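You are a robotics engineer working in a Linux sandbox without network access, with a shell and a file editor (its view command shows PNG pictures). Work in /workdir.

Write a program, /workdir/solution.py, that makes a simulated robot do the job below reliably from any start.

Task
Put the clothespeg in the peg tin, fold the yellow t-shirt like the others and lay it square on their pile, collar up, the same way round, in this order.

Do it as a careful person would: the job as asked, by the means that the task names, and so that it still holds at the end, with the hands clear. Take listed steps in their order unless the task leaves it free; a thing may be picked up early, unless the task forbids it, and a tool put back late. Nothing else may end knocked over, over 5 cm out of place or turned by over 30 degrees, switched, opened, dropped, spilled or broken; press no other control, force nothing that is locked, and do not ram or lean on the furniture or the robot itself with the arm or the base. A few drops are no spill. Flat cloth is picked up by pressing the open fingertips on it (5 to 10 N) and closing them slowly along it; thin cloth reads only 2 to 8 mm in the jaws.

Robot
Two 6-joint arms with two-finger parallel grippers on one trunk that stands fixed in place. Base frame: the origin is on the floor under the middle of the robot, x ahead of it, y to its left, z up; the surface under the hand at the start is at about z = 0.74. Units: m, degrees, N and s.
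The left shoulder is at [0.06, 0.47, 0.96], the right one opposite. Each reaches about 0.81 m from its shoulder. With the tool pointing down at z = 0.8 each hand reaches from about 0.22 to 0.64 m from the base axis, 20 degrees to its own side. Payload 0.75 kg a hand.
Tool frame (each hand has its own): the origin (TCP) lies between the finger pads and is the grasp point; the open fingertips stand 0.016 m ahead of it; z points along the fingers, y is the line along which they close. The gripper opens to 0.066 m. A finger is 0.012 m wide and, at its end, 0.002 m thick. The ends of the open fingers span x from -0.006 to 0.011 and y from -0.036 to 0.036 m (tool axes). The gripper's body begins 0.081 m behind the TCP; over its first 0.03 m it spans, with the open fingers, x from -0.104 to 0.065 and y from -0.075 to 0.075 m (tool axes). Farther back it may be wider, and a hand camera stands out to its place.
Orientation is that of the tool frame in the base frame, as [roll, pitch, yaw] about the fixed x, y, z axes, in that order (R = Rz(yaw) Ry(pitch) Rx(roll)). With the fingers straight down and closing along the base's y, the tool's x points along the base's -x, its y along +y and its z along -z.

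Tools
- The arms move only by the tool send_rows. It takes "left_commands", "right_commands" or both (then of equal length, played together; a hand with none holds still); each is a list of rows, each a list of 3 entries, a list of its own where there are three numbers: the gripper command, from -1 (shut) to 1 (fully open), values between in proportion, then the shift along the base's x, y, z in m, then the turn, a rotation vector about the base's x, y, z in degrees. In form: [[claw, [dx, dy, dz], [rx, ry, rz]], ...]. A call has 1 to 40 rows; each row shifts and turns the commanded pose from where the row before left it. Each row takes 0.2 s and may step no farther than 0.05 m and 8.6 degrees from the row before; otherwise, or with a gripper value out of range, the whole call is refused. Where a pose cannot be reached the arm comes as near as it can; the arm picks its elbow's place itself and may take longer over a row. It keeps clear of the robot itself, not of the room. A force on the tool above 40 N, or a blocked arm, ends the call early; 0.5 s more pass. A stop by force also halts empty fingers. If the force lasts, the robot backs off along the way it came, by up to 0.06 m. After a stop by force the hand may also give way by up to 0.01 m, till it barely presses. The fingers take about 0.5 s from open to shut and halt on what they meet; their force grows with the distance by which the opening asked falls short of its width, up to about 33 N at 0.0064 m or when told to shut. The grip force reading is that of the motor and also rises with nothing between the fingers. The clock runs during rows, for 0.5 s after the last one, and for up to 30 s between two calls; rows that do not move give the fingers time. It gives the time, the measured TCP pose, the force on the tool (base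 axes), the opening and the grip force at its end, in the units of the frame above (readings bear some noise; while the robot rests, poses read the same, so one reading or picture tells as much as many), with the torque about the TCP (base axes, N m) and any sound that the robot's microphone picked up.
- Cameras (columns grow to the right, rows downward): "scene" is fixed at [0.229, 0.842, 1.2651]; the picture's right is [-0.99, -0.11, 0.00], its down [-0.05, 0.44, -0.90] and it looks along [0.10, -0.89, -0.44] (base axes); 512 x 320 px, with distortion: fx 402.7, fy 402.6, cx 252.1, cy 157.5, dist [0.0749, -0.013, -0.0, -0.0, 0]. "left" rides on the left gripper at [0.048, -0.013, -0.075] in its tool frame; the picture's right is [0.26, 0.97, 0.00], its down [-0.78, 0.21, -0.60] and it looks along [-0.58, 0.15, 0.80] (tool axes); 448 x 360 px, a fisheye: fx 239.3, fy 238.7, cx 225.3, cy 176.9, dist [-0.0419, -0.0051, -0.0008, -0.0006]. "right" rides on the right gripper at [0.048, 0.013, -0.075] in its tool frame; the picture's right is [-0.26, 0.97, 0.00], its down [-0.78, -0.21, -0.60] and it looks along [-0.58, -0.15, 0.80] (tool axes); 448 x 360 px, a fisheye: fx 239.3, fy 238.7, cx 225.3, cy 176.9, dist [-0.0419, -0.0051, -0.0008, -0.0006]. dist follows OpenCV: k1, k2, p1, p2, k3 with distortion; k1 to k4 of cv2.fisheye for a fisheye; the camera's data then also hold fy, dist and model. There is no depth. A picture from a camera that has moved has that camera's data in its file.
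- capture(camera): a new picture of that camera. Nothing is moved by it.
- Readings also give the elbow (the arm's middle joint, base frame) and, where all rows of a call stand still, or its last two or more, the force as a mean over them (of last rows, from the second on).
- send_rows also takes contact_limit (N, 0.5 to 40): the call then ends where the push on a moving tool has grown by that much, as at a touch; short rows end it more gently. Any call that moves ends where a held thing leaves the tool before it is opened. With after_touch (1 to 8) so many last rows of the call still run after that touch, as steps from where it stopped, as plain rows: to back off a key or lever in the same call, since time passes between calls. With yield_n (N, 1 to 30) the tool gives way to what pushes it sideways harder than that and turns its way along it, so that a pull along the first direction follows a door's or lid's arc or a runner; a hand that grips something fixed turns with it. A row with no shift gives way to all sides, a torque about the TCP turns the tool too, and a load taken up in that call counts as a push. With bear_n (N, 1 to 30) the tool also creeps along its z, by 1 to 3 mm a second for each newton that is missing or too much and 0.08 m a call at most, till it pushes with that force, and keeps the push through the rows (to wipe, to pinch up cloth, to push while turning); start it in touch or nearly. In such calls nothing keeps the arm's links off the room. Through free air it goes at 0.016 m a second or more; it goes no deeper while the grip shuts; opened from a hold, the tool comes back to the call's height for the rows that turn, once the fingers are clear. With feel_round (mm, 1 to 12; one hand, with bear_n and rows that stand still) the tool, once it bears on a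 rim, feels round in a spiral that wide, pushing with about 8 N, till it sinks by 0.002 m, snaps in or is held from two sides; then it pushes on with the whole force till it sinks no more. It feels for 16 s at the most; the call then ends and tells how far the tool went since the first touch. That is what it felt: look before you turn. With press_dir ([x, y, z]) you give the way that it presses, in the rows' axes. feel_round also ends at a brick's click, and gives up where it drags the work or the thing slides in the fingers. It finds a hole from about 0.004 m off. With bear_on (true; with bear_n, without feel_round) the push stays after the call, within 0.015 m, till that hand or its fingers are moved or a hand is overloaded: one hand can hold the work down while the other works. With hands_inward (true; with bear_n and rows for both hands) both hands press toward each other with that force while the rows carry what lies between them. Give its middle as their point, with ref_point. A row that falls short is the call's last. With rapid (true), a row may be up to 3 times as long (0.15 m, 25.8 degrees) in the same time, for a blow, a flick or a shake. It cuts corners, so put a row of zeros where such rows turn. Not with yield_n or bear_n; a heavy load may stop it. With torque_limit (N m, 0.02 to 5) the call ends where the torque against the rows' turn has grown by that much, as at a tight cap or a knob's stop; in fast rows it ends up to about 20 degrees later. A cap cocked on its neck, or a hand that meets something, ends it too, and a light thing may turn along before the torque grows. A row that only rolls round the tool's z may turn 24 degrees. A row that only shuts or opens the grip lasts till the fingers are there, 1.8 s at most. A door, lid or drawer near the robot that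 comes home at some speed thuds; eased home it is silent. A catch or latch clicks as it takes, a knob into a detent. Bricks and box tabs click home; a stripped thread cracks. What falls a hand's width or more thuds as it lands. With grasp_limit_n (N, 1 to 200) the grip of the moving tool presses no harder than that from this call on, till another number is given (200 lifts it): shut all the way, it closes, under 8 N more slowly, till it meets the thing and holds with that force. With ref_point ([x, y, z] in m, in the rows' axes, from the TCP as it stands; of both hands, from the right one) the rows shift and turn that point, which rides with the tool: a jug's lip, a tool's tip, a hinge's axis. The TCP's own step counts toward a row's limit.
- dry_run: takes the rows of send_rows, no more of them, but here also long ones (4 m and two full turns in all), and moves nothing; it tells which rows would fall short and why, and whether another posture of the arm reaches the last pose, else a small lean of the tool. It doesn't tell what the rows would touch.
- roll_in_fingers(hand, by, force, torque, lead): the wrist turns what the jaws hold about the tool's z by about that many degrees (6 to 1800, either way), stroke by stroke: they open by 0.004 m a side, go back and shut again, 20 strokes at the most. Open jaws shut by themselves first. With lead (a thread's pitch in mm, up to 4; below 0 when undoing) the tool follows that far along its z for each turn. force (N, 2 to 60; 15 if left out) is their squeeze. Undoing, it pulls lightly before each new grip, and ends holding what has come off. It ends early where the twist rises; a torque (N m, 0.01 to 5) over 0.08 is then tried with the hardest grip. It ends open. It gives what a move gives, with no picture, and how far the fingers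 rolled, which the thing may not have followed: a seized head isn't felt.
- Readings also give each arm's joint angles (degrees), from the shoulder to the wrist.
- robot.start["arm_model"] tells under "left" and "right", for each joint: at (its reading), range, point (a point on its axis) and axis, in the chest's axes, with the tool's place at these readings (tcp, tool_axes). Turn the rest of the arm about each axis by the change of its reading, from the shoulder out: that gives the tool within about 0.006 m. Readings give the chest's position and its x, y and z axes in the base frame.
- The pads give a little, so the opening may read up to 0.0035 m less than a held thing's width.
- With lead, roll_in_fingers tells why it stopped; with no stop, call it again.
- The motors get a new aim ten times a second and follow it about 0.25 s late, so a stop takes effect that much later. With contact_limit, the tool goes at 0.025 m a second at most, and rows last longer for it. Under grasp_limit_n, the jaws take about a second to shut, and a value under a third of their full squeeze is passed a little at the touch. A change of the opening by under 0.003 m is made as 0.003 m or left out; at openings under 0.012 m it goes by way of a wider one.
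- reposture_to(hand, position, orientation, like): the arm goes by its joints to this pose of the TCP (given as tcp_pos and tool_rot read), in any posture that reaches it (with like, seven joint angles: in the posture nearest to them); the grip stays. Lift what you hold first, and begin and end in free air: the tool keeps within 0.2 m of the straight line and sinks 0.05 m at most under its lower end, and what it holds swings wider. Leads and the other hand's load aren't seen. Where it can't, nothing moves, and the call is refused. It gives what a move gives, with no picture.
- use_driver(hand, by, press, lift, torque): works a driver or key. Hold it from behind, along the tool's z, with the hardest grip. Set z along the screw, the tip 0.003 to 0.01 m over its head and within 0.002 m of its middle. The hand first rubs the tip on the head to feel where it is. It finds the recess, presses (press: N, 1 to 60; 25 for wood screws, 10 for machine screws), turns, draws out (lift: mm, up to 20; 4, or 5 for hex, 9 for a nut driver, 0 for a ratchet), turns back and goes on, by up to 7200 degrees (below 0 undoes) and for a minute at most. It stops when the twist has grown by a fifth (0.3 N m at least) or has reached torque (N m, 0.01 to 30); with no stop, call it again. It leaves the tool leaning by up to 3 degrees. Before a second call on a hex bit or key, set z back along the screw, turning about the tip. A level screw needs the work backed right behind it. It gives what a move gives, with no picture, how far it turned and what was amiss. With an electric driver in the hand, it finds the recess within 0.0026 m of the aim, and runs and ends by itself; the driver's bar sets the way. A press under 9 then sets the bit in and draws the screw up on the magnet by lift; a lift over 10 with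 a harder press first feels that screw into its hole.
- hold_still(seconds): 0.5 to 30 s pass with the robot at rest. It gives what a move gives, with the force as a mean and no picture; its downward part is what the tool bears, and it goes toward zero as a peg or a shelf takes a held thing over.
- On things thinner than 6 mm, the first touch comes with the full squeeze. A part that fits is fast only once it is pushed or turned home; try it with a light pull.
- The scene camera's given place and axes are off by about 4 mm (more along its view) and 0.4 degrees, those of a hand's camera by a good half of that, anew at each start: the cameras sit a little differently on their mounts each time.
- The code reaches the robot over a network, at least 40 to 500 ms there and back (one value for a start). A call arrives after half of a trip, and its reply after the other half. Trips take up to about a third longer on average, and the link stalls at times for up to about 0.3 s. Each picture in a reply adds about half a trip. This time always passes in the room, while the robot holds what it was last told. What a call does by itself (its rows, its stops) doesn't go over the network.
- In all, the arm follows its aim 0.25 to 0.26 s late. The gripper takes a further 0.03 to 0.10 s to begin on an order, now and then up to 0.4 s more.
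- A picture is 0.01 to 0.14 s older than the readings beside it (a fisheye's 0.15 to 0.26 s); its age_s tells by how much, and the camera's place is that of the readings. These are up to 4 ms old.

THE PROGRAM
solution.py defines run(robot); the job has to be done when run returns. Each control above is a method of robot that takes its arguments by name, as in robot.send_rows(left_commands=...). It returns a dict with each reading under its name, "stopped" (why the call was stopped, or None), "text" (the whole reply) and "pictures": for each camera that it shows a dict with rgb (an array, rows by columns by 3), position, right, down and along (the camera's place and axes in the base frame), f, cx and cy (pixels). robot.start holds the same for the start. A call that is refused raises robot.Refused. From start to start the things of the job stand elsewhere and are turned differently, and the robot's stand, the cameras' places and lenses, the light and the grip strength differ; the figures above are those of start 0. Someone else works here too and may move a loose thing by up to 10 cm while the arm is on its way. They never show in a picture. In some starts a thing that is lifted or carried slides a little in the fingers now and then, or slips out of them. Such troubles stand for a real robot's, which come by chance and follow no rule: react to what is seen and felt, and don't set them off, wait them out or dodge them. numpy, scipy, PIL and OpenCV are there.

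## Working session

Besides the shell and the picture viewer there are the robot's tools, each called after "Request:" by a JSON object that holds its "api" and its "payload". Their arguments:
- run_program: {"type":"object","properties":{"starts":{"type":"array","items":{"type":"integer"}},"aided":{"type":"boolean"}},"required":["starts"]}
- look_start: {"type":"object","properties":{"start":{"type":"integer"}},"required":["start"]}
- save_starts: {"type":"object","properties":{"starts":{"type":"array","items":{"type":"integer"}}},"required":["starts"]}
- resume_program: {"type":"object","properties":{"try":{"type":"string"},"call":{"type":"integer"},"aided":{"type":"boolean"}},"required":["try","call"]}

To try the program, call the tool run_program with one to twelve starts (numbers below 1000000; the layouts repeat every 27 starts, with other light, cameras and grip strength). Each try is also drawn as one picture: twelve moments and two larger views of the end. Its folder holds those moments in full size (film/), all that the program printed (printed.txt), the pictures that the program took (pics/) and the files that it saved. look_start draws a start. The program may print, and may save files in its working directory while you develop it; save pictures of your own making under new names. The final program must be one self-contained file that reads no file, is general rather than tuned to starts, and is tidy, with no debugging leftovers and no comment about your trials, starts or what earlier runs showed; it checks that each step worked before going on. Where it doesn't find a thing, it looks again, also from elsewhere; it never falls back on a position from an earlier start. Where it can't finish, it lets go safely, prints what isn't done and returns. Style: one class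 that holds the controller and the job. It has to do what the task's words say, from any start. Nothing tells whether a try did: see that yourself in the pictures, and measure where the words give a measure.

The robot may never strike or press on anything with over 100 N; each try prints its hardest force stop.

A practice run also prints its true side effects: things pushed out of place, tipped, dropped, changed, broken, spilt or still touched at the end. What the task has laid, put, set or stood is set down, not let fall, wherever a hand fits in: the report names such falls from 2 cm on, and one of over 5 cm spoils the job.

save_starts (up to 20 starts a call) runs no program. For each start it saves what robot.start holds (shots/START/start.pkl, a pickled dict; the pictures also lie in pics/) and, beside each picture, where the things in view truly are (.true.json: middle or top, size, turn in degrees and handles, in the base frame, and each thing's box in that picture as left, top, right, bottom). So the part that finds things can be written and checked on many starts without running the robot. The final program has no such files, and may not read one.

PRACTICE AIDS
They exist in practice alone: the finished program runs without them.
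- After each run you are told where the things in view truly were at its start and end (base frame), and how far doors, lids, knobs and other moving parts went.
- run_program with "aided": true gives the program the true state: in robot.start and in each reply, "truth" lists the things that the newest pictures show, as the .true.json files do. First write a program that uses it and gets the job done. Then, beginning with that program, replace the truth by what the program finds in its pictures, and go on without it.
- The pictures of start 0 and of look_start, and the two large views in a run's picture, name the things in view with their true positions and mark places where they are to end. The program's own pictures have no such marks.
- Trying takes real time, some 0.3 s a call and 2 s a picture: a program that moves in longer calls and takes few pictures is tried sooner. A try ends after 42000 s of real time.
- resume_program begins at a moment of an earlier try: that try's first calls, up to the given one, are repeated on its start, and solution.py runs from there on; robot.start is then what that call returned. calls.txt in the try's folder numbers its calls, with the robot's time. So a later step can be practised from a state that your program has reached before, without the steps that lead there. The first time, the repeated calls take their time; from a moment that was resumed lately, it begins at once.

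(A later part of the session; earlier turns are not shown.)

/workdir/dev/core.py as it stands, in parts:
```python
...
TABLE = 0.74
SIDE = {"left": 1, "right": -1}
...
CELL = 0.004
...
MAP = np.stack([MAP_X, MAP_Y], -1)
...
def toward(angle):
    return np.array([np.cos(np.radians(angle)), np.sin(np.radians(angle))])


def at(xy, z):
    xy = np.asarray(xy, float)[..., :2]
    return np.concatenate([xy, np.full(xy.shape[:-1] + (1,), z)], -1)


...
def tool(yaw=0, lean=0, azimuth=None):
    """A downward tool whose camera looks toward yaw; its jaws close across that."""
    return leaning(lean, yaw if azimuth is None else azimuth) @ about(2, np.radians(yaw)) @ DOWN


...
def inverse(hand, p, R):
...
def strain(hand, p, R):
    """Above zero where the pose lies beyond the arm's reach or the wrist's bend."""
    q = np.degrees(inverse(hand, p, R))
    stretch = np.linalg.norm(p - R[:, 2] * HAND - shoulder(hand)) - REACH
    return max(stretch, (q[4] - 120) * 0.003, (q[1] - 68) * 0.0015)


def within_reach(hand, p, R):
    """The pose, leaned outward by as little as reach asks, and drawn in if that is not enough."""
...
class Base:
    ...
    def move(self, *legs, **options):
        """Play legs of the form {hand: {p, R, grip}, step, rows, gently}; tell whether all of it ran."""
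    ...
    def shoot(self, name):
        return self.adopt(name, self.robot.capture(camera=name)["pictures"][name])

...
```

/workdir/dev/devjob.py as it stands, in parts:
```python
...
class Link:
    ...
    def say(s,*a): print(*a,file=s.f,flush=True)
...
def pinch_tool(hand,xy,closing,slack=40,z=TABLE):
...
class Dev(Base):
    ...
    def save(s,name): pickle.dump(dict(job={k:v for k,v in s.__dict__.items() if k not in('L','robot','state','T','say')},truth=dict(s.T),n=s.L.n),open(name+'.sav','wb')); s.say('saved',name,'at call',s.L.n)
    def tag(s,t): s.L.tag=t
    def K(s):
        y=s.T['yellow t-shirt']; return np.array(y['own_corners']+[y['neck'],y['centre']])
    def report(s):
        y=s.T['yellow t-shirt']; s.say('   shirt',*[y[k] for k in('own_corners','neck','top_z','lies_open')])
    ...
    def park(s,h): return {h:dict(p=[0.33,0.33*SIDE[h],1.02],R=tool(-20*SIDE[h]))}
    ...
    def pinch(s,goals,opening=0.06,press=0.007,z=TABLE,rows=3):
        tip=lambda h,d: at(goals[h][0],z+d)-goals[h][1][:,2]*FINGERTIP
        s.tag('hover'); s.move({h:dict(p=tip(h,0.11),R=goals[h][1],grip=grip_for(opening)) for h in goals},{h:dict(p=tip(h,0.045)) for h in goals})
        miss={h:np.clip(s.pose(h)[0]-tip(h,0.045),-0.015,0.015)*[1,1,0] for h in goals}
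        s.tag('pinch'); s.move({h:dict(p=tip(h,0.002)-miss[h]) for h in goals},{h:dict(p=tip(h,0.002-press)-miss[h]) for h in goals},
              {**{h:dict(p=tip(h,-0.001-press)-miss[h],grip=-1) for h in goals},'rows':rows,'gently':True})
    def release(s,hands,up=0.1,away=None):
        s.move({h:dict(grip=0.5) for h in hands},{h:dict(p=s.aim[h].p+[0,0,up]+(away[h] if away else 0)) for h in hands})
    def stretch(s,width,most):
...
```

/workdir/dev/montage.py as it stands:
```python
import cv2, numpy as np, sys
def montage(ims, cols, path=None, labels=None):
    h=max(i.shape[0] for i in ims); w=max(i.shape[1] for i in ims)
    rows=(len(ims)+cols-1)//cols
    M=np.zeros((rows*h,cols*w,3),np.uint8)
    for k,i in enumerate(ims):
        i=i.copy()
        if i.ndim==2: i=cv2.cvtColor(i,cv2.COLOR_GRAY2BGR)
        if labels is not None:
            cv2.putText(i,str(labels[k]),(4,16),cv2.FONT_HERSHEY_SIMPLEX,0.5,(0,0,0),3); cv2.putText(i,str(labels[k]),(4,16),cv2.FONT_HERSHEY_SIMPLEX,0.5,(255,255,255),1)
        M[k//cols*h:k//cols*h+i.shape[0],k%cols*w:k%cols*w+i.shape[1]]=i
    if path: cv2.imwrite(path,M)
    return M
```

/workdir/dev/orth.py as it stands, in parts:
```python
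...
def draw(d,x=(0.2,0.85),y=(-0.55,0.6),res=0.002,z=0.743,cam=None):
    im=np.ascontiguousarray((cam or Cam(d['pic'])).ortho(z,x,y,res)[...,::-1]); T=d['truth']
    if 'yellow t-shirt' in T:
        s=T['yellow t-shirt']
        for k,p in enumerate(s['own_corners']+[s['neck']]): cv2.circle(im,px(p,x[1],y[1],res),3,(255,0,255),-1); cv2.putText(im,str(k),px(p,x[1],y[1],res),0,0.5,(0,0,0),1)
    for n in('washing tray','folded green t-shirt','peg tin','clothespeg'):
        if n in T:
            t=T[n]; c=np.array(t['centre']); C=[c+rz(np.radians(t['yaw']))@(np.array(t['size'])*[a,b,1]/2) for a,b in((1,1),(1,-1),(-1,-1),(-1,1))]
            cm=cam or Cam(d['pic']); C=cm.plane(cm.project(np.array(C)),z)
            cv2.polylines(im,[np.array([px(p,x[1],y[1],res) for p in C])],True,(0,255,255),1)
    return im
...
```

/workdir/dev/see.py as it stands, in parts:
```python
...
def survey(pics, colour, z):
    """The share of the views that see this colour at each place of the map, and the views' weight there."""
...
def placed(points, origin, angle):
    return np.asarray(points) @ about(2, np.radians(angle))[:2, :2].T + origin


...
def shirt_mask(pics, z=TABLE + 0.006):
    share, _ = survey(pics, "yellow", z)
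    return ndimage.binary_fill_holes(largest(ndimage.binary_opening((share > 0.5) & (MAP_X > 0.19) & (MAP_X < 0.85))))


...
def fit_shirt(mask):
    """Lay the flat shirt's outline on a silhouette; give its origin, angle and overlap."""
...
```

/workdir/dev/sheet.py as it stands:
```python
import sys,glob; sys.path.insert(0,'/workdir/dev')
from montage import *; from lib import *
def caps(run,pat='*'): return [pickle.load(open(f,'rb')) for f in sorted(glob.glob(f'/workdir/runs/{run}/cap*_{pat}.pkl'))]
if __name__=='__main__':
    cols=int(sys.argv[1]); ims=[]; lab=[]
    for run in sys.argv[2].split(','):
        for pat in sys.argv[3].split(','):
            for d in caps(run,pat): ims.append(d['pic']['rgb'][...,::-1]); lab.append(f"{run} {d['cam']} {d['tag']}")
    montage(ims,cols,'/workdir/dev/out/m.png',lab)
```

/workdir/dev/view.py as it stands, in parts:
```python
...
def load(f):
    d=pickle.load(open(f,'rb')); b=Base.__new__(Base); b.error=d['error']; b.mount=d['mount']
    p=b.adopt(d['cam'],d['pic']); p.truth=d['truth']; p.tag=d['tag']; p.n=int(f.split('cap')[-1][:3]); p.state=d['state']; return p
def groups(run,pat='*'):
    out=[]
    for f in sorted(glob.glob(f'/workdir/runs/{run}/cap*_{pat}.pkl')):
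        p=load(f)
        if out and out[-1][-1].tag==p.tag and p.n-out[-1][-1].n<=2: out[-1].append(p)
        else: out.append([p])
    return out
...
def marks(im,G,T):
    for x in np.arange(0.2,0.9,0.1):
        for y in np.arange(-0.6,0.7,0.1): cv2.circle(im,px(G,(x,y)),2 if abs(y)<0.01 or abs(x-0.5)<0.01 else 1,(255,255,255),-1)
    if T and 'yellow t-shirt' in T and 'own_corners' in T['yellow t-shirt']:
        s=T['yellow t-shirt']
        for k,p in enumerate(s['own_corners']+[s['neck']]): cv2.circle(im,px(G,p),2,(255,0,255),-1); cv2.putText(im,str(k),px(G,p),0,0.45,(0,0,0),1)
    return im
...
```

```bash
cd /workdir; cat > dev/exp.py <<'E'
from devjob import *
from see import *
class Exp(Dev):
    def look(s,tag,mid=None,hands=tuple(SIDE),far=True):
        s.tag(tag); pics=[]; mid=s.mid if mid is None else mid
        for p,yaw,lean in (([0.37,0.17,1.12],-25,0),([0.52,0.19,1.08],-30,12))[:1+far]:
            s.move({h:dict(p=[p[0],mid+p[1]*SIDE[h],p[2]],R=tool(yaw*SIDE[h],lean),grip=1) for h in hands})
            pics+=[s.shoot(h) for h in hands]
        pics.append(s.shoot('scene'))
        if 'yellow t-shirt' in s.T: s.report()
        s.pics=pics; s.mask=shirt_mask(pics); return s.mask
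    def fit(s):
        o,a,iou=fit_shirt(s.mask); red=(survey(s.pics,'red',0.745)[0]*s.mask>0.4).sum()
        s.say('   fit',o.round(3),round(a),'iou %.2f area %.3f red %d'%(iou,s.mask.sum()*CELL**2,red)); return o,a,iou,red>10
    def side_lay(s,S,H,cS,cH,way,hem_y,span=0.31):
        s.pinch({'left':(S,pinch_tool('left',S,cS,20)),'right':(H,pinch_tool('right',H,cH,20))},opening=0.045)
        x0=0.28 if way>0 else 0.70; y={'left':hem_y+span,'right':hem_y}; dz={'left':0,'right':-0.045}
        s.tag('lift'); s.move({h:dict(p=at(s.aim[h].p,0.85)) for h in SIDE},{h:dict(p=[0.45,y[h]-0.01*SIDE[h],1.24+dz[h]],R=tool(-70*SIDE[h])) for h in SIDE})
        w=s.stretch(span+0.01,span+0.03)-0.012; y['left']=hem_y+w; s.shoot('scene'); s.report()
        s.tag('lay'); x1=x0+way*0.43; s.move({h:dict(p=[x0+way*0,y[h],1.22+dz[h]]) for h in SIDE},
            {h:dict(p=[x0+way*0.3,y[h],0.93+dz[h]]) for h in SIDE},{h:dict(p=[x1+way*dz[h],y[h],0.768]) for h in SIDE})
        s.release(SIDE)
    def fold(s,src,dst,closing,opening=0.045,z=TABLE,zend=0.772):
        s.pinch({h:(src[h],pinch_tool(h,src[h],closing,10)) for h in src},opening=opening,z=z)
        s.tag('fold'); legs=[]
        for t in (50,90,130,180):
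            c,sn=np.cos(np.radians(t)),np.sin(np.radians(t))
            legs.append({h:dict(p=at(src[h]+(dst[h]-src[h])*(1-c)/2,zend+sn*(0.38*np.linalg.norm(dst[h]-src[h])+0.008))) for h in src})
        s.move(*legs); s.shoot('scene'); s.move({h:dict(grip=-0.2) for h in src},{h:dict(p=s.aim[h].p+[0,0,0.08]) for h in src})
    def side_folds(s,o,a,order=(-1,1),line=0.088):
        for k in order:
            P=np.array([[0.30,0.19*k],[0.02,0.135*k]]); Q=P*[1,-1]+[0,2*line*k]+np.array([[0,0.015*k],[0,0.012*k]])
            s.fold(dict(zip(SIDE,placed(P,o,a))),dict(zip(SIDE,placed(Q,o,a))),a+90); s.look('side'); s.save('side%d'%k)
    def hem_fold(s,a):
        P=MAP[s.mask]; u,v=toward(a),toward(a+90); lo,hi=np.percentile(P@u,[0.5,99.5]); c=np.mean(np.percentile(P@v,[5,95])); s.say('   strip',lo,hi,np.percentile(P@v,[1,5,95,99]))
        src={h:u*(lo+0.022)+v*(c+0.062*SIDE[h]) for h in SIDE}
        s.pinch({h:(src[h],pinch_tool_lean(h,src[h],a)) for h in SIDE},opening=0.05,z=TABLE+0.003)
        s.tag('hem'); s.move({h:dict(p=at(src[h]+u*0.02,0.82)) for h in SIDE},{h:dict(p=at(src[h]+u*0.03,0.945)) for h in SIDE},{h:dict(p=at(src[h]+u*0.12,0.89)) for h in SIDE},{h:dict(p=at(src[h]+u*0.2,0.79)) for h in SIDE})
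        s.shoot('scene'); s.move({h:dict(grip=-0.2) for h in src},{h:dict(p=s.aim[h].p+[0,0,0.08]) for h in src}); s.look('hem'); s.save('hem')
    def transfer(s,a):
        P=MAP[s.mask]; u,v=toward(a),toward(a+90); lo,hi=np.percentile(P@u,[0.5,99.5]); c=np.mean(np.percentile(P@v,[5,95])); s.say('   bundle',lo,hi,np.percentile(P@v,[1,5,95,99]))
        p=u*(lo+0.012)+v*c; h='right'; g=s.T['folded green t-shirt']; b=g['yaw']+90; C=np.array(g['centre'][:2]); L=hi-lo-0.015
        s.move(s.park('left')); s.pinch({h:(p,tool(a))},opening=0.06,z=TABLE+0.003)
        s.tag('carry'); s.move({h:dict(p=at(p+u*0.03,0.85))},{h:dict(p=at(p+u*0.1,1.06))}); s.shoot('scene')
        far=C+toward(b)*0.115; R=tool(b+180)
        s.move({h:dict(p=at(far,0.782+L+0.04),R=R)}); s.shoot('scene')
        s.move({h:dict(p=at(far,0.782+L))},{h:dict(p=at(far-toward(b)*L*0.6,0.782+L*0.55))},{h:dict(p=at(far-toward(b)*L,0.81))}); s.shoot('scene')
        s.move({h:dict(grip=0.3)},{h:dict(p=s.aim[h].p+[0,0,0.1])},{h:dict(p=at(C+[0,0.0],1.05),R=tool(0),grip=1)}); s.tag('end'); s.shoot(h); s.shoot('scene'); s.report()
def pinch_tool_lean(h,p,a):
    R=tool(a-90*(1+SIDE[h]),28)
    return R
E
cat > solution.py <<'E'
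import sys; sys.path.insert(0,'/workdir/dev')
from exp import *
import view
def run(robot):
    k=19 if robot.start['clock']<114 else 21
    s=Exp(robot,f'/workdir/runs/008_start{k}/diag.sav'); s.say(time.time(),robot.start['clock'])
    s.pics=view.groups(f'008_start{k}','diag')[0]; s.mask=shirt_mask(s.pics); o,a,iou,up=s.fit(); K=s.K()[:,:2]
    S=placed([0.315,0.19],o,a)
    if k==19: H=K[0]+[0.003,0.03]; s.side_lay(S,H,a+90,0,1,-0.15)
    else: H=placed([0.02,0.135],o,a); s.side_lay(S,H,a+90,a+90,-1,-0.15)
    s.look('flat'); s.save('flat'); o,a,iou,up=s.fit()
    if iou<0.75 or up or abs(a-90)>30: return
    s.side_folds(o,a); s.hem_fold(a); s.transfer(a); s.say(time.time())
E
python3 - <<'E'
import sys; sys.path.insert(0,'/workdir/dev')
from exp import *
for h,p in (('left',(0.41,-0.14)),('right',(0.55,-0.14)),('right',(0.55,0.07))):
    R=pinch_tool_lean(h,p,90); print(R[:,2].round(2),strain(h,at(p,0.755),R), np.degrees(inverse(h,*within_reach(h,at(p,0.755),R))).round())
for b in (-26,0,32): print(np.degrees(inverse('right',np.array([0.45,-0.35,1.0]),tool(b+180))).round(),np.degrees(inverse('right',np.array([0.48,-0.1,0.76]),tool(90))).round())
import pickle; S=pickle.load(open('shots/0/start.pkl','rb')); print([(j['range']) for j in S['arm_model']['right']['joints']] if 'joints' in S['arm_model']['right'] else S['arm_model']['right'])
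E
tail -3 runs/008_start19/calls.txt; sed -n 60,63p runs/008_start19/calls.txt; sed -n 58,61p runs/008_start21/calls.txt
```

```text
[ 0.   -0.47 -0.88] 0.030365882485351547 [ 56.  68.  45.  33.  31. -60.]
[ 0.    0.47 -0.88] -0.017901156535856316 [ 26.  56.  63.  32.  52. -82.]
[ 0.    0.47 -0.88] 0.0693688575476542 [  41.   68.   55.   93.   24. -136.]
[  17.   10.   89.    0.   81. -137.] [ 41.  56.  56.   0.  67. -49.]
[  17.   10.   89.    0.   81. -163.] [ 41.  56.  56.   0.  67. -49.]
[ 17.  10.  89.   0.  81. 165.] [ 41.  56.  56.   0.  67. -49.]
{'at': [57.69, 44.42, 0.0, 37.11, 0.1, 99.93, 57.14], 'range': [[-175.0, 175.0], [-104.0, 70.0], [0.0, 0.0], [2.0, 178.0], [-175.0, 175.0], [-105.0, 126.0], [-175.0, 175.0]], 'point': [[0.06, -0.47, -0.0481], [0.06, -0.47, 0.0], [0.06, -0.47, 0.0], [0.195, -0.2566, 0.1726], [0.3007, -0.0894, 0.202], [0.3535, -0.0058, 0.2168], [0.352, -0.008, 0.1121]], 'axis': [[0.0, 0.0, 1.0], [-0.8452, 0.5345, 0.0], [0.0, 0.0, 0.0], [-0.8452, 0.5345, 0.0], [0.5286, 0.836, 0.1473], [-0.8453, 0.5342, 0.0018], [-0.0152, -0.0206, -0.9997]], 'slides': [False, False, False, False, False, False, False], 'tcp': [0.3506, -0.0099, 0.0171], 'tool_axes': [[-0.9999, -0.009, 0.0146], [-0.0093, 0.9997, -0.0205], [-0.0144, -0.0206, -0.9997]]}
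74 130.2 s capture
75 130.6 s capture
76 131.0 s capture
60 108.8 s capture
61 109.2 s capture
62 112.0 s send_rows
63 113.8 s send_rows
58 118.0 s capture
59 118.5 s capture
```

```bash
cd /workdir; python3 - <<'E'
s=open('dev/exp.py').read()
s=s.replace("s.pinch({h:(p,tool(a))}","s.pinch({h:(p,tool(a-90))}").replace("R=tool(b+180)","R=tool(b+90)")
s=s.replace("    R=tool(a-90*(1+SIDE[h]),28)\n    return R","    return pinch_tool(h,p,a+90,20) if h=='left' else tool(a,25)")
open('dev/exp.py','w').write(s)
E
```

```text
(no output)
```

Request:
{"api": "resume_program", "payload": {"try": "008_start19", "call": 61, "aided": true}}

```text
start 19: the program ran to its end; ended at 206 s after 65 calls; force stops 0; side effects: none; picture: runs/009_start19/film.png
truly, at the start (base frame, m): clothespeg middle [0.391, 0.093, 0.748], turned -67.0 degrees; yellow t-shirt middle [0.465, 0.314, 0.777], its own corners (two of the hem, then the upper outer ends) [[0.449, 0.293, 0.745], [0.458, 0.345, 0.746], [0.431, 0.398, 0.745], [0.515, 0.267, 0.745]], the middle of its top edge [0.462, 0.34, 0.813], 18% lying open; washing tray middle [0.461, 0.321, 0.76], turned -91.0 degrees; folded green t-shirt middle [0.432, -0.345, 0.771], turned -74.0 degrees
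truly, at the end (base frame, m): clothespeg middle [0.679, -0.443, 0.752], turned 88.0 degrees; wash tin top [0.683, -0.432, 0.744], turned -95.0 degrees; yellow t-shirt middle [0.57, 0.06, 0.749], its own corners (two of the hem, then the upper outer ends) [[0.696, -0.167, 0.756], [0.479, -0.139, 0.746], [0.503, 0.134, 0.75], [0.67, 0.175, 0.755]], the middle of its top edge [0.539, 0.243, 0.742], 63% lying open; washing tray middle [0.465, 0.443, 0.76], turned -95.0 degrees; folded green t-shirt middle [0.432, -0.345, 0.771], turned -74.0 degrees; folded blue t-shirt middle [0.445, -0.344, 0.75], turned -77.0 degrees
```

Request:
{"api": "resume_program", "payload": {"try": "008_start21", "call": 59, "aided": true}}

```text
start 21: the program ran to its end; ended at 227 s after 65 calls; force stops 0; side effects: none; picture: runs/010_start21/film.png
truly, at the start (base frame, m): clothespeg middle [0.498, 0.077, 0.748], turned 50.0 degrees; wash tin top [0.675, -0.385, 0.744], turned -129.0 degrees; yellow t-shirt middle [0.453, 0.358, 0.777], its own corners (two of the hem, then the upper outer ends) [[0.438, 0.338, 0.745], [0.445, 0.389, 0.746], [0.416, 0.441, 0.745], [0.505, 0.313, 0.745]], the middle of its top edge [0.449, 0.384, 0.813], 18% lying open; washing tray middle [0.449, 0.366, 0.76], turned -89.0 degrees; folded green t-shirt middle [0.424, -0.405, 0.771], turned -94.0 degrees; folded blue t-shirt middle [0.434, -0.417, 0.75], turned -96.0 degrees
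truly, at the end (base frame, m): clothespeg middle [0.672, -0.39, 0.752], turned -129.0 degrees; wash tin top [0.675, -0.385, 0.744], turned -129.0 degrees; yellow t-shirt middle [0.452, -0.4, 0.799], its own corners (two of the hem, then the upper outer ends) [[0.47, -0.385, 0.783], [0.471, -0.509, 0.769], [0.562, -0.441, 0.802], [0.541, -0.295, 0.741]], the middle of its top edge [0.469, -0.419, 0.79], 29% lying open; folded green t-shirt middle [0.424, -0.405, 0.771], turned -94.0 degrees; folded blue t-shirt middle [0.434, -0.417, 0.75], turned -96.0 degrees; washing tray middle [0.451, 0.486, 0.76], turned -92.0 degrees; peg tin middle [0.675, -0.385, 0.762], turned -129.0 degrees
```

```bash
cd /workdir; ls runs | tail -3; for r in runs/009* runs/010*; do cut -c1-200 $r/log.txt; done
```

```text
008_start7
009_start19
010_start21
1798500282.2536635 109.2
   fit [ 0.789 -0.047] 145 iou 0.59 area 0.087 red 0
#62 hover [113.5 s,10 rows,real 8]  | l [0.421,-0.018,0.801] e[-1,0,-2] lean 6 F[1,-2,0] w44.9 | r [0.635,-0.158,0.798] e[-3,0,2] lean 33 F[-1,-1,2] w44.9
#63 pinch [115.8 s,5 rows,real 34]  | l [0.422,-0.018,0.748] e[4,-2,11] lean 7 F[-4,5,11] w3.9 | r [0.638,-0.159,0.745] e[7,-5,13] lean 34 F[-4,-3,8] w3.1
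#64 lift [119.3 s,13 rows,real 67]  | l [0.45,0.15,1.24] e[6,-7,-16] lean 31 F[0,0,-3] w3.6 | r [0.45,-0.14,1.195] e[5,5,-10] lean 23 F[3,3,2] w2.9
#65 stretch [120.5 s,1 rows,real 21]  | l [0.45,0.163,1.242] e[7,-7,-13] lean 31 F[4,-3,2] w3.6 | r [0.45,-0.153,1.193] e[4,8,-8] lean 22 F[4,4,2] w2.9
   gap 0.305 of 0.320 pull 7.1
#66 stretch [121.6 s,1 rows,real 21]  | l [0.45,0.175,1.244] e[5,-10,-10] lean 31 F[6,-6,5] w3.6 | r [0.45,-0.165,1.191] e[2,6,-6] lean 19 F[-3,-1,-3] w2.9
   gap 0.329 of 0.345 pull 4.0
   shirt [[0.446, -0.18, 1.177], [0.463, -0.15, 0.918], [0.513, 0.143, 0.798], [0.443, 0.148, 1.197]] [0.423, 0.183, 1.022] 1.234 0.14
#68 lay [126.9 s,19 rows,real 84]  | l [0.71,0.183,0.768] e[-6,-4,-6] lean 38 F[3,-2,1] w3.6 | r [0.665,-0.15,0.768] e[-2,2,0] lean 27 F[1,2,1] w2.9
#69 lay [128.9 s,4 rows,real 49]  | l [0.71,0.183,0.868] e[-7,3,-34] lean 34 F[0,0,-2] w49.1 | r [0.665,-0.15,0.868] e[-6,-2,-26] lean 25 F[0,2,-2] w49.6
#70 flat [132.1 s,10 rows,real 17]  | l [0.37,0.21,1.12] e[5,-3,-8] lean 0 F[6,-3,2] w65.9 | r [0.37,-0.13,1.12] e[5,2,-7] lean 1 F[1,0,0] w65.7
#73 flat [134.6 s,4 rows,real 5]  | l [0.52,0.23,1.08] e[-2,2,-5] lean 11 F[-6,3,-3] w65.9 | r [0.52,-0.15,1.08] e[1,-1,-1] lean 15 F[-6,-5,-3] w65.7
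   shirt [[0.714, -0.157, 0.756], [0.479, -0.139, 0.742], [0.301, 0.156, 0.746], [0.683, 0.163, 0.754]] [0.542, 0.245, 0.742] 0.767 0.79
saved flat at call 76
   fit [ 0.563 -0.147] 93 iou 0.81 area 0.118 red 0
#77 hover [140.8 s,9 rows,real 13]  | l [0.724,0.169,0.793] e[-4,-3,-1] lean 59 F[-1,0,2] w44.9 | r [0.685,-0.126,0.793] e[-1,-5,17] lean 58 F[-3,-1,4] w44.7 left hand out of reach, approached as far 
#78 pinch [147.3 s,40 rows,real 80]  | l [0.728,0.172,0.74] e[-6,-1,21] lean 58 F[-6,-2,5] w44.9 | r [0.686,-0.122,0.74] e[-2,-4,36] lean 56 F[-2,-2,2] w44.7 right hand out of reach, approached as far
#79 fold [149.3 s,9 rows,real 38]  | l [0.548,0.152,0.772] e[135,13,52] lean 56 F[8,-1,-4] w2.0 | r [0.615,-0.124,0.772] e[50,-9,7] lean 51 F[5,3,-4] w1.7 left hand out of reach, approached as far as 
#81 fold [151.6 s,3 rows,real 26]  | l [0.683,0.165,0.904] e[-1,-2,-9] lean 55 F[0,0,-2] w26.9 | r [0.665,-0.134,0.859] e[-10,-5,-14] lean 46 F[0,0,-2] w26.7
#82 side [155.7 s,19 rows,real 11]  | l [0.37,0.21,1.12] e[55,-13,-25] lean 9 F[0,1,-2] w65.9 | r [0.37,-0.13,1.12] e[54,-5,-33] lean 5 F[-4,-6,-3] w65.7 right hand out of reach, approached as far as 
#85 side [157.5 s,4 rows,real 3]  | l [0.52,0.23,1.08] e[-82,-26,22] lean 10 F[-4,3,-3] w65.9 | r [0.52,-0.15,1.08] e[-95,12,7] lean 5 F[2,2,3] w65.7 right hand out of reach, approached as far as the 
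   shirt [[0.696, -0.167, 0.756], [0.479, -0.139, 0.742], [0.301, 0.156, 0.746], [0.673, 0.175, 0.755]] [0.542, 0.245, 0.742] 0.767 0.79
saved side-1 at call 88
#89 hover [162.0 s,10 rows,real 6]  | l [0.357,0.142,0.801] e[0,1,6] lean 2 F[1,0,1] w44.9 | r [0.428,-0.135,0.801] e[-12,-16,5] lean 5 F[0,0,1] w44.7
#90 pinch [163.9 s,5 rows,real 18]  | l [0.357,0.141,0.748] e[2,-1,10] lean 2 F[-1,1,6] w2.0 | r [0.439,-0.12,0.748] e[-11,-20,7] lean 5 F[-2,-4,9] w0.0
#91 fold [166.4 s,8 rows,real 52]  | l [0.546,0.152,0.772] e[-6,2,-1] lean 2 F[-8,4,1] w2.0 | r [0.509,-0.13,0.772] e[-17,-17,0] lean 5 F[-6,-4,1] w0.0
#93 fold [168.3 s,3 rows,real 34]  | l [0.546,0.152,0.852] e[-5,2,-21] lean 3 F[-1,0,-2] w25.9 | r [0.509,-0.13,0.852] e[-16,-17,-17] lean 7 F[0,0,-2] w26.0
#94 side [170.4 s,9 rows,real 18]  | l [0.37,0.21,1.12] e[64,-20,-97] lean 1 F[6,-4,0] w65.9 | r [0.37,-0.13,1.12] e[48,-15,-122] lean 6 F[1,0,-1] w65.9 right hand out of reach, approached as far as t
#97 side [172.2 s,5 rows,real 3]  | l [0.52,0.23,1.08] e[-78,-36,-43] lean 2 F[-3,3,-3] w65.9 | r [0.52,-0.15,1.08] e[-100,0,-66] lean 6 F[-2,-2,-2] w65.9 right hand out of reach, approached as far as
   shirt [[0.696, -0.167, 0.756], [0.479, -0.139, 0.746], [0.503, 0.134, 0.75], [0.67, 0.175, 0.755]] [0.539, 0.243, 0.742] 0.779 0.63
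saved side1 at call 100
   strip -0.13907538033668929 0.23244407181750146 [-0.78599522 -0.74577471 -0.47836086 -0.46014758]
#101 hover [175.2 s,13 rows,real 5]  | l [0.547,-0.076,0.796] e[-91,243,230] lean 9 F[1,0,2] w49.8 | r [0.68,-0.086,0.803] e[-250,-66,212] lean 7 F[-5,-4,-2] w50.0 right hand out of reach, approached 
#102 pinch [180.8 s,40 rows,real 14]  | l [0.562,-0.091,0.743] e[-55,136,142] lean 10 F[3,-2,1] w49.8 | r [0.695,-0.071,0.75] e[-145,-43,131] lean 8 F[-1,0,2] w50.0 left hand out of reach, approached 
#103 hem [182.3 s,16 rows,real 4]  | l [0.545,0.113,0.79] e[-17,-111,71] lean 23 F[0,0,1] w0.0 | r [0.668,0.12,0.79] e[-60,-214,46] lean 22 F[-8,-6,-1] w0.0 left hand out of reach, approached as far a
#105 hem [184.2 s,3 rows,real 3]  | l [0.528,0.002,0.941] e[-2,2,-25] lean 24 F[0,1,-1] w26.0 | r [0.608,-0.093,0.916] e[-7,-7,-20] lean 22 F[8,6,1] w26.0
#106 hem [186.2 s,20 rows,real 5]  | l [0.37,0.21,1.12] e[110,-152,-142] lean 14 F[7,-8,2] w65.9 | r [0.37,-0.13,1.12] e[179,16,-167] lean 13 F[9,7,1] w65.9 right hand out of reach, approached as far 
#109 hem [188.5 s,15 rows,real 5]  | l [0.52,0.23,1.08] e[-33,-148,-88] lean 14 F[7,-6,2] w65.9 | r [0.52,-0.15,1.08] e[14,28,-119] lean 8 F[-1,-1,-1] w65.9 right hand out of reach, approached as far 
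   shirt [[0.696, -0.167, 0.756], [0.479, -0.139, 0.746], [0.503, 0.134, 0.75], [0.67, 0.175, 0.755]] [0.539, 0.243, 0.742] 0.779 0.63
saved hem at call 112
   bundle -0.15922994420768796 0.22347020388607036 [-0.77162266 -0.73186485 -0.46836602 -0.45653073]
#113 hem [192.9 s,11 rows,real 7]  | l [0.33,0.33,1.02] e[1,-2,16] lean 3 F[3,-2,0] w65.9
#114 hover [194.5 s,8 rows,real 5]  | r [0.607,-0.114,0.804] e[-74,-10,159] lean 8 F[0,0,0] w60.1 right hand out of reach, approached as far as the arm can: row 1 (row 1: joint 4, 6 at its end (1 is a
#115 pinch [197.1 s,9 rows,real 16]  | r [0.622,-0.104,0.751] e[-11,-7,7] lean 22 F[1,0,6] w0.0
#116 carry [198.8 s,8 rows,real 6]  | r [0.602,-0.014,1.06] e[-6,-80,-219] lean 20 F[0,0,-3] w0.0 right hand out of reach, approached as far as the arm can: row 4 (row 4: joint 4, 6 at its end (1 is a
#118 carry [200.6 s,10 rows,real 5]  | r [0.543,-0.313,1.19] e[36,176,-281] lean 14 F[9,6,0] w0.0 right hand out of reach, approached as far as the arm can: row 3 (row 3: joint 4 at its end (1 is at t
#120 carry [203.0 s,18 rows,real 9]  | r [0.189,-0.415,0.81] e[355,153,269] lean 9 F[2,1,-1] w0.0 right hand out of reach, approached as far as the arm can: row 6 (row 6: joint 4 at its end (1 is at t
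#122 carry [205.5 s,12 rows,real 5]  | r [0.432,-0.345,1.05] e[84,71,114] lean 15 F[8,5,4] w65.7 right hand out of reach, approached as far as the arm can: row 6 (row 6: joint 4, 5 at its end (1 is at
   shirt [[0.696, -0.167, 0.756], [0.479, -0.139, 0.746], [0.503, 0.134, 0.75], [0.67, 0.175, 0.755]] [0.539, 0.243, 0.742] 0.779 0.63
1798501055.265586
1798502299.9374053 118.5
   fit [ 0.518 -0.125] 69 iou 0.71 area 0.102 red 0
#60 hover [123.9 s,13 rows,real 11]  | l [0.456,0.238,0.801] e[1,2,2] lean 2 F[1,0,1] w45.1 | r [0.4,-0.056,0.801] e[1,-2,3] lean 1 F[1,0,2] w44.8
#61 pinch [125.8 s,5 rows,real 25]  | l [0.455,0.237,0.748] e[5,0,10] lean 1 F[-2,2,12] w2.0 | r [0.399,-0.054,0.748] e[5,-1,11] lean 1 F[-1,-3,10] w5.6
#62 lift [129.5 s,13 rows,real 72]  | l [0.45,0.15,1.24] e[9,-4,-14] lean 32 F[5,-4,5] w1.7 | r [0.45,-0.14,1.195] e[5,7,-13] lean 23 F[3,3,0] w2.2
#63 stretch [130.8 s,1 rows,real 27]  | l [0.45,0.163,1.242] e[7,-6,-12] lean 31 F[-2,1,-4] w1.7 | r [0.45,-0.153,1.193] e[5,5,-8] lean 21 F[-4,-2,-4] w2.2
   gap 0.308 of 0.320 pull -3.3
#64 stretch [132.0 s,1 rows,real 20]  | l [0.45,0.175,1.244] e[8,-8,-14] lean 30 F[2,-3,1] w1.7 | r [0.45,-0.165,1.191] e[7,7,-8] lean 20 F[4,3,2] w2.2
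   gap 0.329 of 0.345 pull 5.8
   shirt [[0.48, -0.179, 0.866], [0.457, -0.163, 1.17], [0.44, 0.153, 1.189], [0.493, 0.106, 0.791]] [0.473, 0.215, 1.024] 1.224 0.13
#66 lay [138.7 s,25 rows,real 113]  | l [0.27,0.183,0.768] e[3,1,5] lean 1 F[1,0,1] w1.7 | r [0.315,-0.15,0.768] e[2,0,5] lean 1 F[1,0,2] w2.2
#67 lay [140.7 s,4 rows,real 27]  | l [0.27,0.183,0.868] e[-2,6,-8] lean 2 F[0,0,-2] w49.6 | r [0.315,-0.15,0.868] e[-3,-5,-8] lean 2 F[-1,-1,-2] w50.1
#68 flat [143.2 s,6 rows,real 7]  | l [0.37,0.21,1.12] e[-1,0,-3] lean 1 F[-4,3,-3] w66.1 | r [0.37,-0.13,1.12] e[1,3,1] lean 1 F[-5,-6,-5] w66.1
#71 flat [146.1 s,4 rows,real 5]  | l [0.52,0.23,1.08] e[-1,0,-5] lean 11 F[-6,3,-3] w66.1 | r [0.52,-0.15,1.08] e[1,1,-3] lean 15 F[-7,-3,-4] w66.1
   shirt [[0.608, -0.181, 0.751], [0.305, -0.158, 0.753], [0.291, 0.177, 0.742], [0.702, 0.123, 0.751]] [0.472, 0.245, 0.742] 0.768 0.93
saved flat at call 74
   fit [ 0.446 -0.165] 87 iou 0.93 area 0.139 red 0
#75 hover [151.0 s,9 rows,real 7]  | l [0.646,0.127,0.799] e[2,4,-3] lean 30 F[1,0,2] w45.1 | r [0.582,-0.156,0.801] e[-1,1,1] lean 12 F[1,2,3] w45.1
#76 pinch [153.5 s,5 rows,real 34]  | l [0.644,0.124,0.746] e[8,1,14] lean 33 F[0,2,10] w4.2 | r [0.583,-0.158,0.748] e[3,3,12] lean 13 F[3,2,11] w4.2
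#77 fold [156.1 s,8 rows,real 52]  | l [0.465,0.134,0.772] e[1,1,1] lean 31 F[1,0,2] w3.9 | r [0.5,-0.148,0.772] e[1,-6,-7] lean 12 F[5,2,1] w3.9
#79 fold [158.7 s,3 rows,real 49]  | l [0.465,0.134,0.852] e[-4,7,-16] lean 29 F[0,1,-3] w25.8 | r [0.5,-0.148,0.852] e[-4,-6,-17] lean 12 F[1,-1,-3] w26.0
#80 side [161.2 s,8 rows,real 8]  | l [0.37,0.21,1.12] e[1,-2,-4] lean 0 F[-3,3,-2] w65.8 | r [0.37,-0.13,1.12] e[2,2,0] lean 1 F[-4,-6,-6] w66.1
#83 side [164.4 s,4 rows,real 5]  | l [0.52,0.23,1.08] e[2,-1,-4] lean 11 F[-1,1,0] w65.8 | r [0.52,-0.15,1.08] e[1,0,-3] lean 15 F[-6,-4,-3] w66.1
   shirt [[0.519, -0.178, 0.756], [0.33, -0.17, 0.753], [0.289, 0.175, 0.744], [0.516, 0.14, 0.765]] [0.476, 0.249, 0.742] 0.773 0.65
saved side-1 at call 86
#87 hover [169.5 s,11 rows,real 8]  | l [0.274,0.145,0.801] e[1,1,4] lean 1 F[0,0,1] w44.8 | r [0.313,-0.137,0.801] e[3,-1,7] lean 1 F[1,1,2] w45.1
#88 pinch [171.5 s,5 rows,real 23]  | l [0.273,0.144,0.748] e[7,-1,12] lean 1 F[0,3,18] w7.6 | r [0.31,-0.136,0.748] e[4,0,11] lean 1 F[-1,-3,12] w2.8
#89 fold [174.1 s,8 rows,real 51]  | l [0.463,0.134,0.772] e[-5,1,-1] lean 2 F[-5,4,3] w3.6 | r [0.394,-0.142,0.772] e[-4,-3,2] lean 2 F[-3,-3,2] w2.5
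#91 fold [176.7 s,3 rows,real 45]  | l [0.463,0.134,0.852] e[-6,4,-19] lean 3 F[0,0,-2] w26.6 | r [0.394,-0.142,0.852] e[-4,-3,-11] lean 3 F[0,0,-1] w26.6
#92 side [179.5 s,9 rows,real 11]  | l [0.37,0.21,1.12] e[4,-1,-13] lean 2 F[0,1,-3] w65.8 | r [0.37,-0.13,1.12] e[5,0,-1] lean 1 F[-5,-6,-4] w65.5
#95 side [182.4 s,4 rows,real 4]  | l [0.52,0.23,1.08] e[0,0,-5] lean 11 F[-7,3,-3] w65.8 | r [0.52,-0.15,1.08] e[3,1,-2] lean 15 F[2,1,2] w65.5
   shirt [[0.501, -0.181, 0.757], [0.4, -0.165, 0.763], [0.449, 0.168, 0.778], [0.514, 0.14, 0.762]] [0.471, 0.245, 0.742] 0.786 0.46
saved side1 at call 98
   strip -0.14719244239614582 0.27352707351198774 [-0.52528476 -0.51624888 -0.37275482 -0.36595709]
#99 hover [187.8 s,12 rows,real 10]  | l [0.374,-0.138,0.801] e[-1,2,-4] lean 36 F[-1,0,2] w49.8 | r [0.498,-0.161,0.803] e[-1,1,5] lean 25 F[1,1,1] w49.6
#100 pinch [190.2 s,5 rows,real 35]  | l [0.374,-0.14,0.748] e[12,0,15] lean 38 F[-2,6,12] w5.6 | r [0.499,-0.162,0.75] e[-1,6,14] lean 26 F[-7,-3,14] w7.3
#101 hem [193.3 s,11 rows,real 58]  | l [0.386,0.053,0.79] e[5,2,3] lean 37 F[2,-1,2] w5.3 | r [0.51,0.045,0.79] e[-5,-2,-3] lean 31 F[-5,-4,3] w7.0
#103 hem [196.7 s,3 rows,real 73]  | l [0.386,0.053,0.87] e[-2,7,-16] lean 35 F[0,1,-2] w26.3 | r [0.51,0.045,0.87] e[-6,-1,-27] lean 31 F[2,2,-2] w26.9
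#104 hem [199.6 s,9 rows,real 27]  | l [0.37,0.21,1.12] e[0,-2,-1] lean 1 F[-4,3,-3] w66.1 | r [0.37,-0.13,1.12] e[6,2,-10] lean 2 F[-2,-1,-3] w65.8
#107 hem [202.5 s,4 rows,real 5]  | l [0.52,0.23,1.08] e[0,-1,-4] lean 11 F[-6,3,-3] w66.1 | r [0.52,-0.15,1.08] e[2,1,-3] lean 15 F[-6,-4,-4] w65.8
   shirt [[0.514, 0.025, 0.802], [0.421, 0.025, 0.792], [0.44, 0.121, 0.779], [0.503, 0.102, 0.762]] [0.458, 0.201, 0.742] 0.802 0.25
saved hem at call 110
   bundle 0.0020019515131677553 0.23217768899843683 [-0.51985909 -0.50754219 -0.36764336 -0.3606247 ]
#111 hem [206.4 s,5 rows,real 5]  | l [0.33,0.33,1.02] e[4,-3,0] lean 1 F[3,-2,1] w66.1
#112 hover [209.0 s,8 rows,real 7]  | r [0.438,-0.011,0.804] e[1,-3,-2] lean 0 F[-6,-6,1] w59.9
#113 pinch [211.0 s,5 rows,real 38]  | r [0.437,-0.008,0.751] e[3,4,12] lean 3 F[2,4,12] w5.6
#114 carry [213.5 s,8 rows,real 62]  | r [0.443,0.088,1.06] e[5,0,-30] lean 40 F[1,0,-3] w3.4
#116 carry [217.8 s,14 rows,real 67]  | r [0.539,-0.413,1.037] e[4,2,-8] lean 3 F[4,1,0] w3.4
#118 carry [220.9 s,8 rows,real 57]  | r [0.324,-0.398,0.81] e[2,-1,6] lean 2 F[2,0,0] w3.4
#120 carry [225.5 s,15 rows,real 47]  | r [0.424,-0.405,1.05] e[-1,3,1] lean 1 F[-4,0,-3] w66.1
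   shirt [[0.47, -0.385, 0.783], [0.471, -0.509, 0.769], [0.562, -0.441, 0.802], [0.541, -0.295, 0.741]] [0.469, -0.419, 0.79] 0.834 0.29
1798503513.4063368
```

```bash
cd /workdir; python3 dev/view.py 3 010_start21,009_start19 flat,side,hem "(0.22,0.78),(-0.28,0.36),0.0011"; cp dev/out/m.png dev/out/a.png;  python3 dev/sheet.py 4 010_start21 scene_stretch,scene_flat,scene_fold,scene_side,scene_hem,scene_carry,*_end; grep -o "out of reach.*" runs/009_start19/log.txt | head -5 | cut -c1-500
```

```text
out of reach, approached as far as the arm can: row 9 (row 9: the arm can't take that pose from this posture; short by 0.007 m and 0.0 degrees) right hand out of reach, approached as far as the arm can: row 9 (row 9: the arm can't take that pose from this posture; short by 0.015 m and 3.0 degrees)
out of reach, approached as far as the arm can: row 28 (row 28: joint 4 at its end (1 is at the shoulder); short by 0.003 m and 8.0 degrees)
out of reach, approached as far as the arm can: row 4 (row 4: the arm can't take that pose from this posture; short by 0.009 m and 0.0 degrees)
out of reach, approached as far as the arm can: row 16 (row 16: joint 5, 6 at its end (1 is at the shoulder); short by 0.013 m and 5.0 degrees)
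out of reach, approached as far as the arm can: row 1 (row 1: joint 5, 6 at its end (1 is at the shoulder); short by 0.007 m and 3.0 degrees)
```

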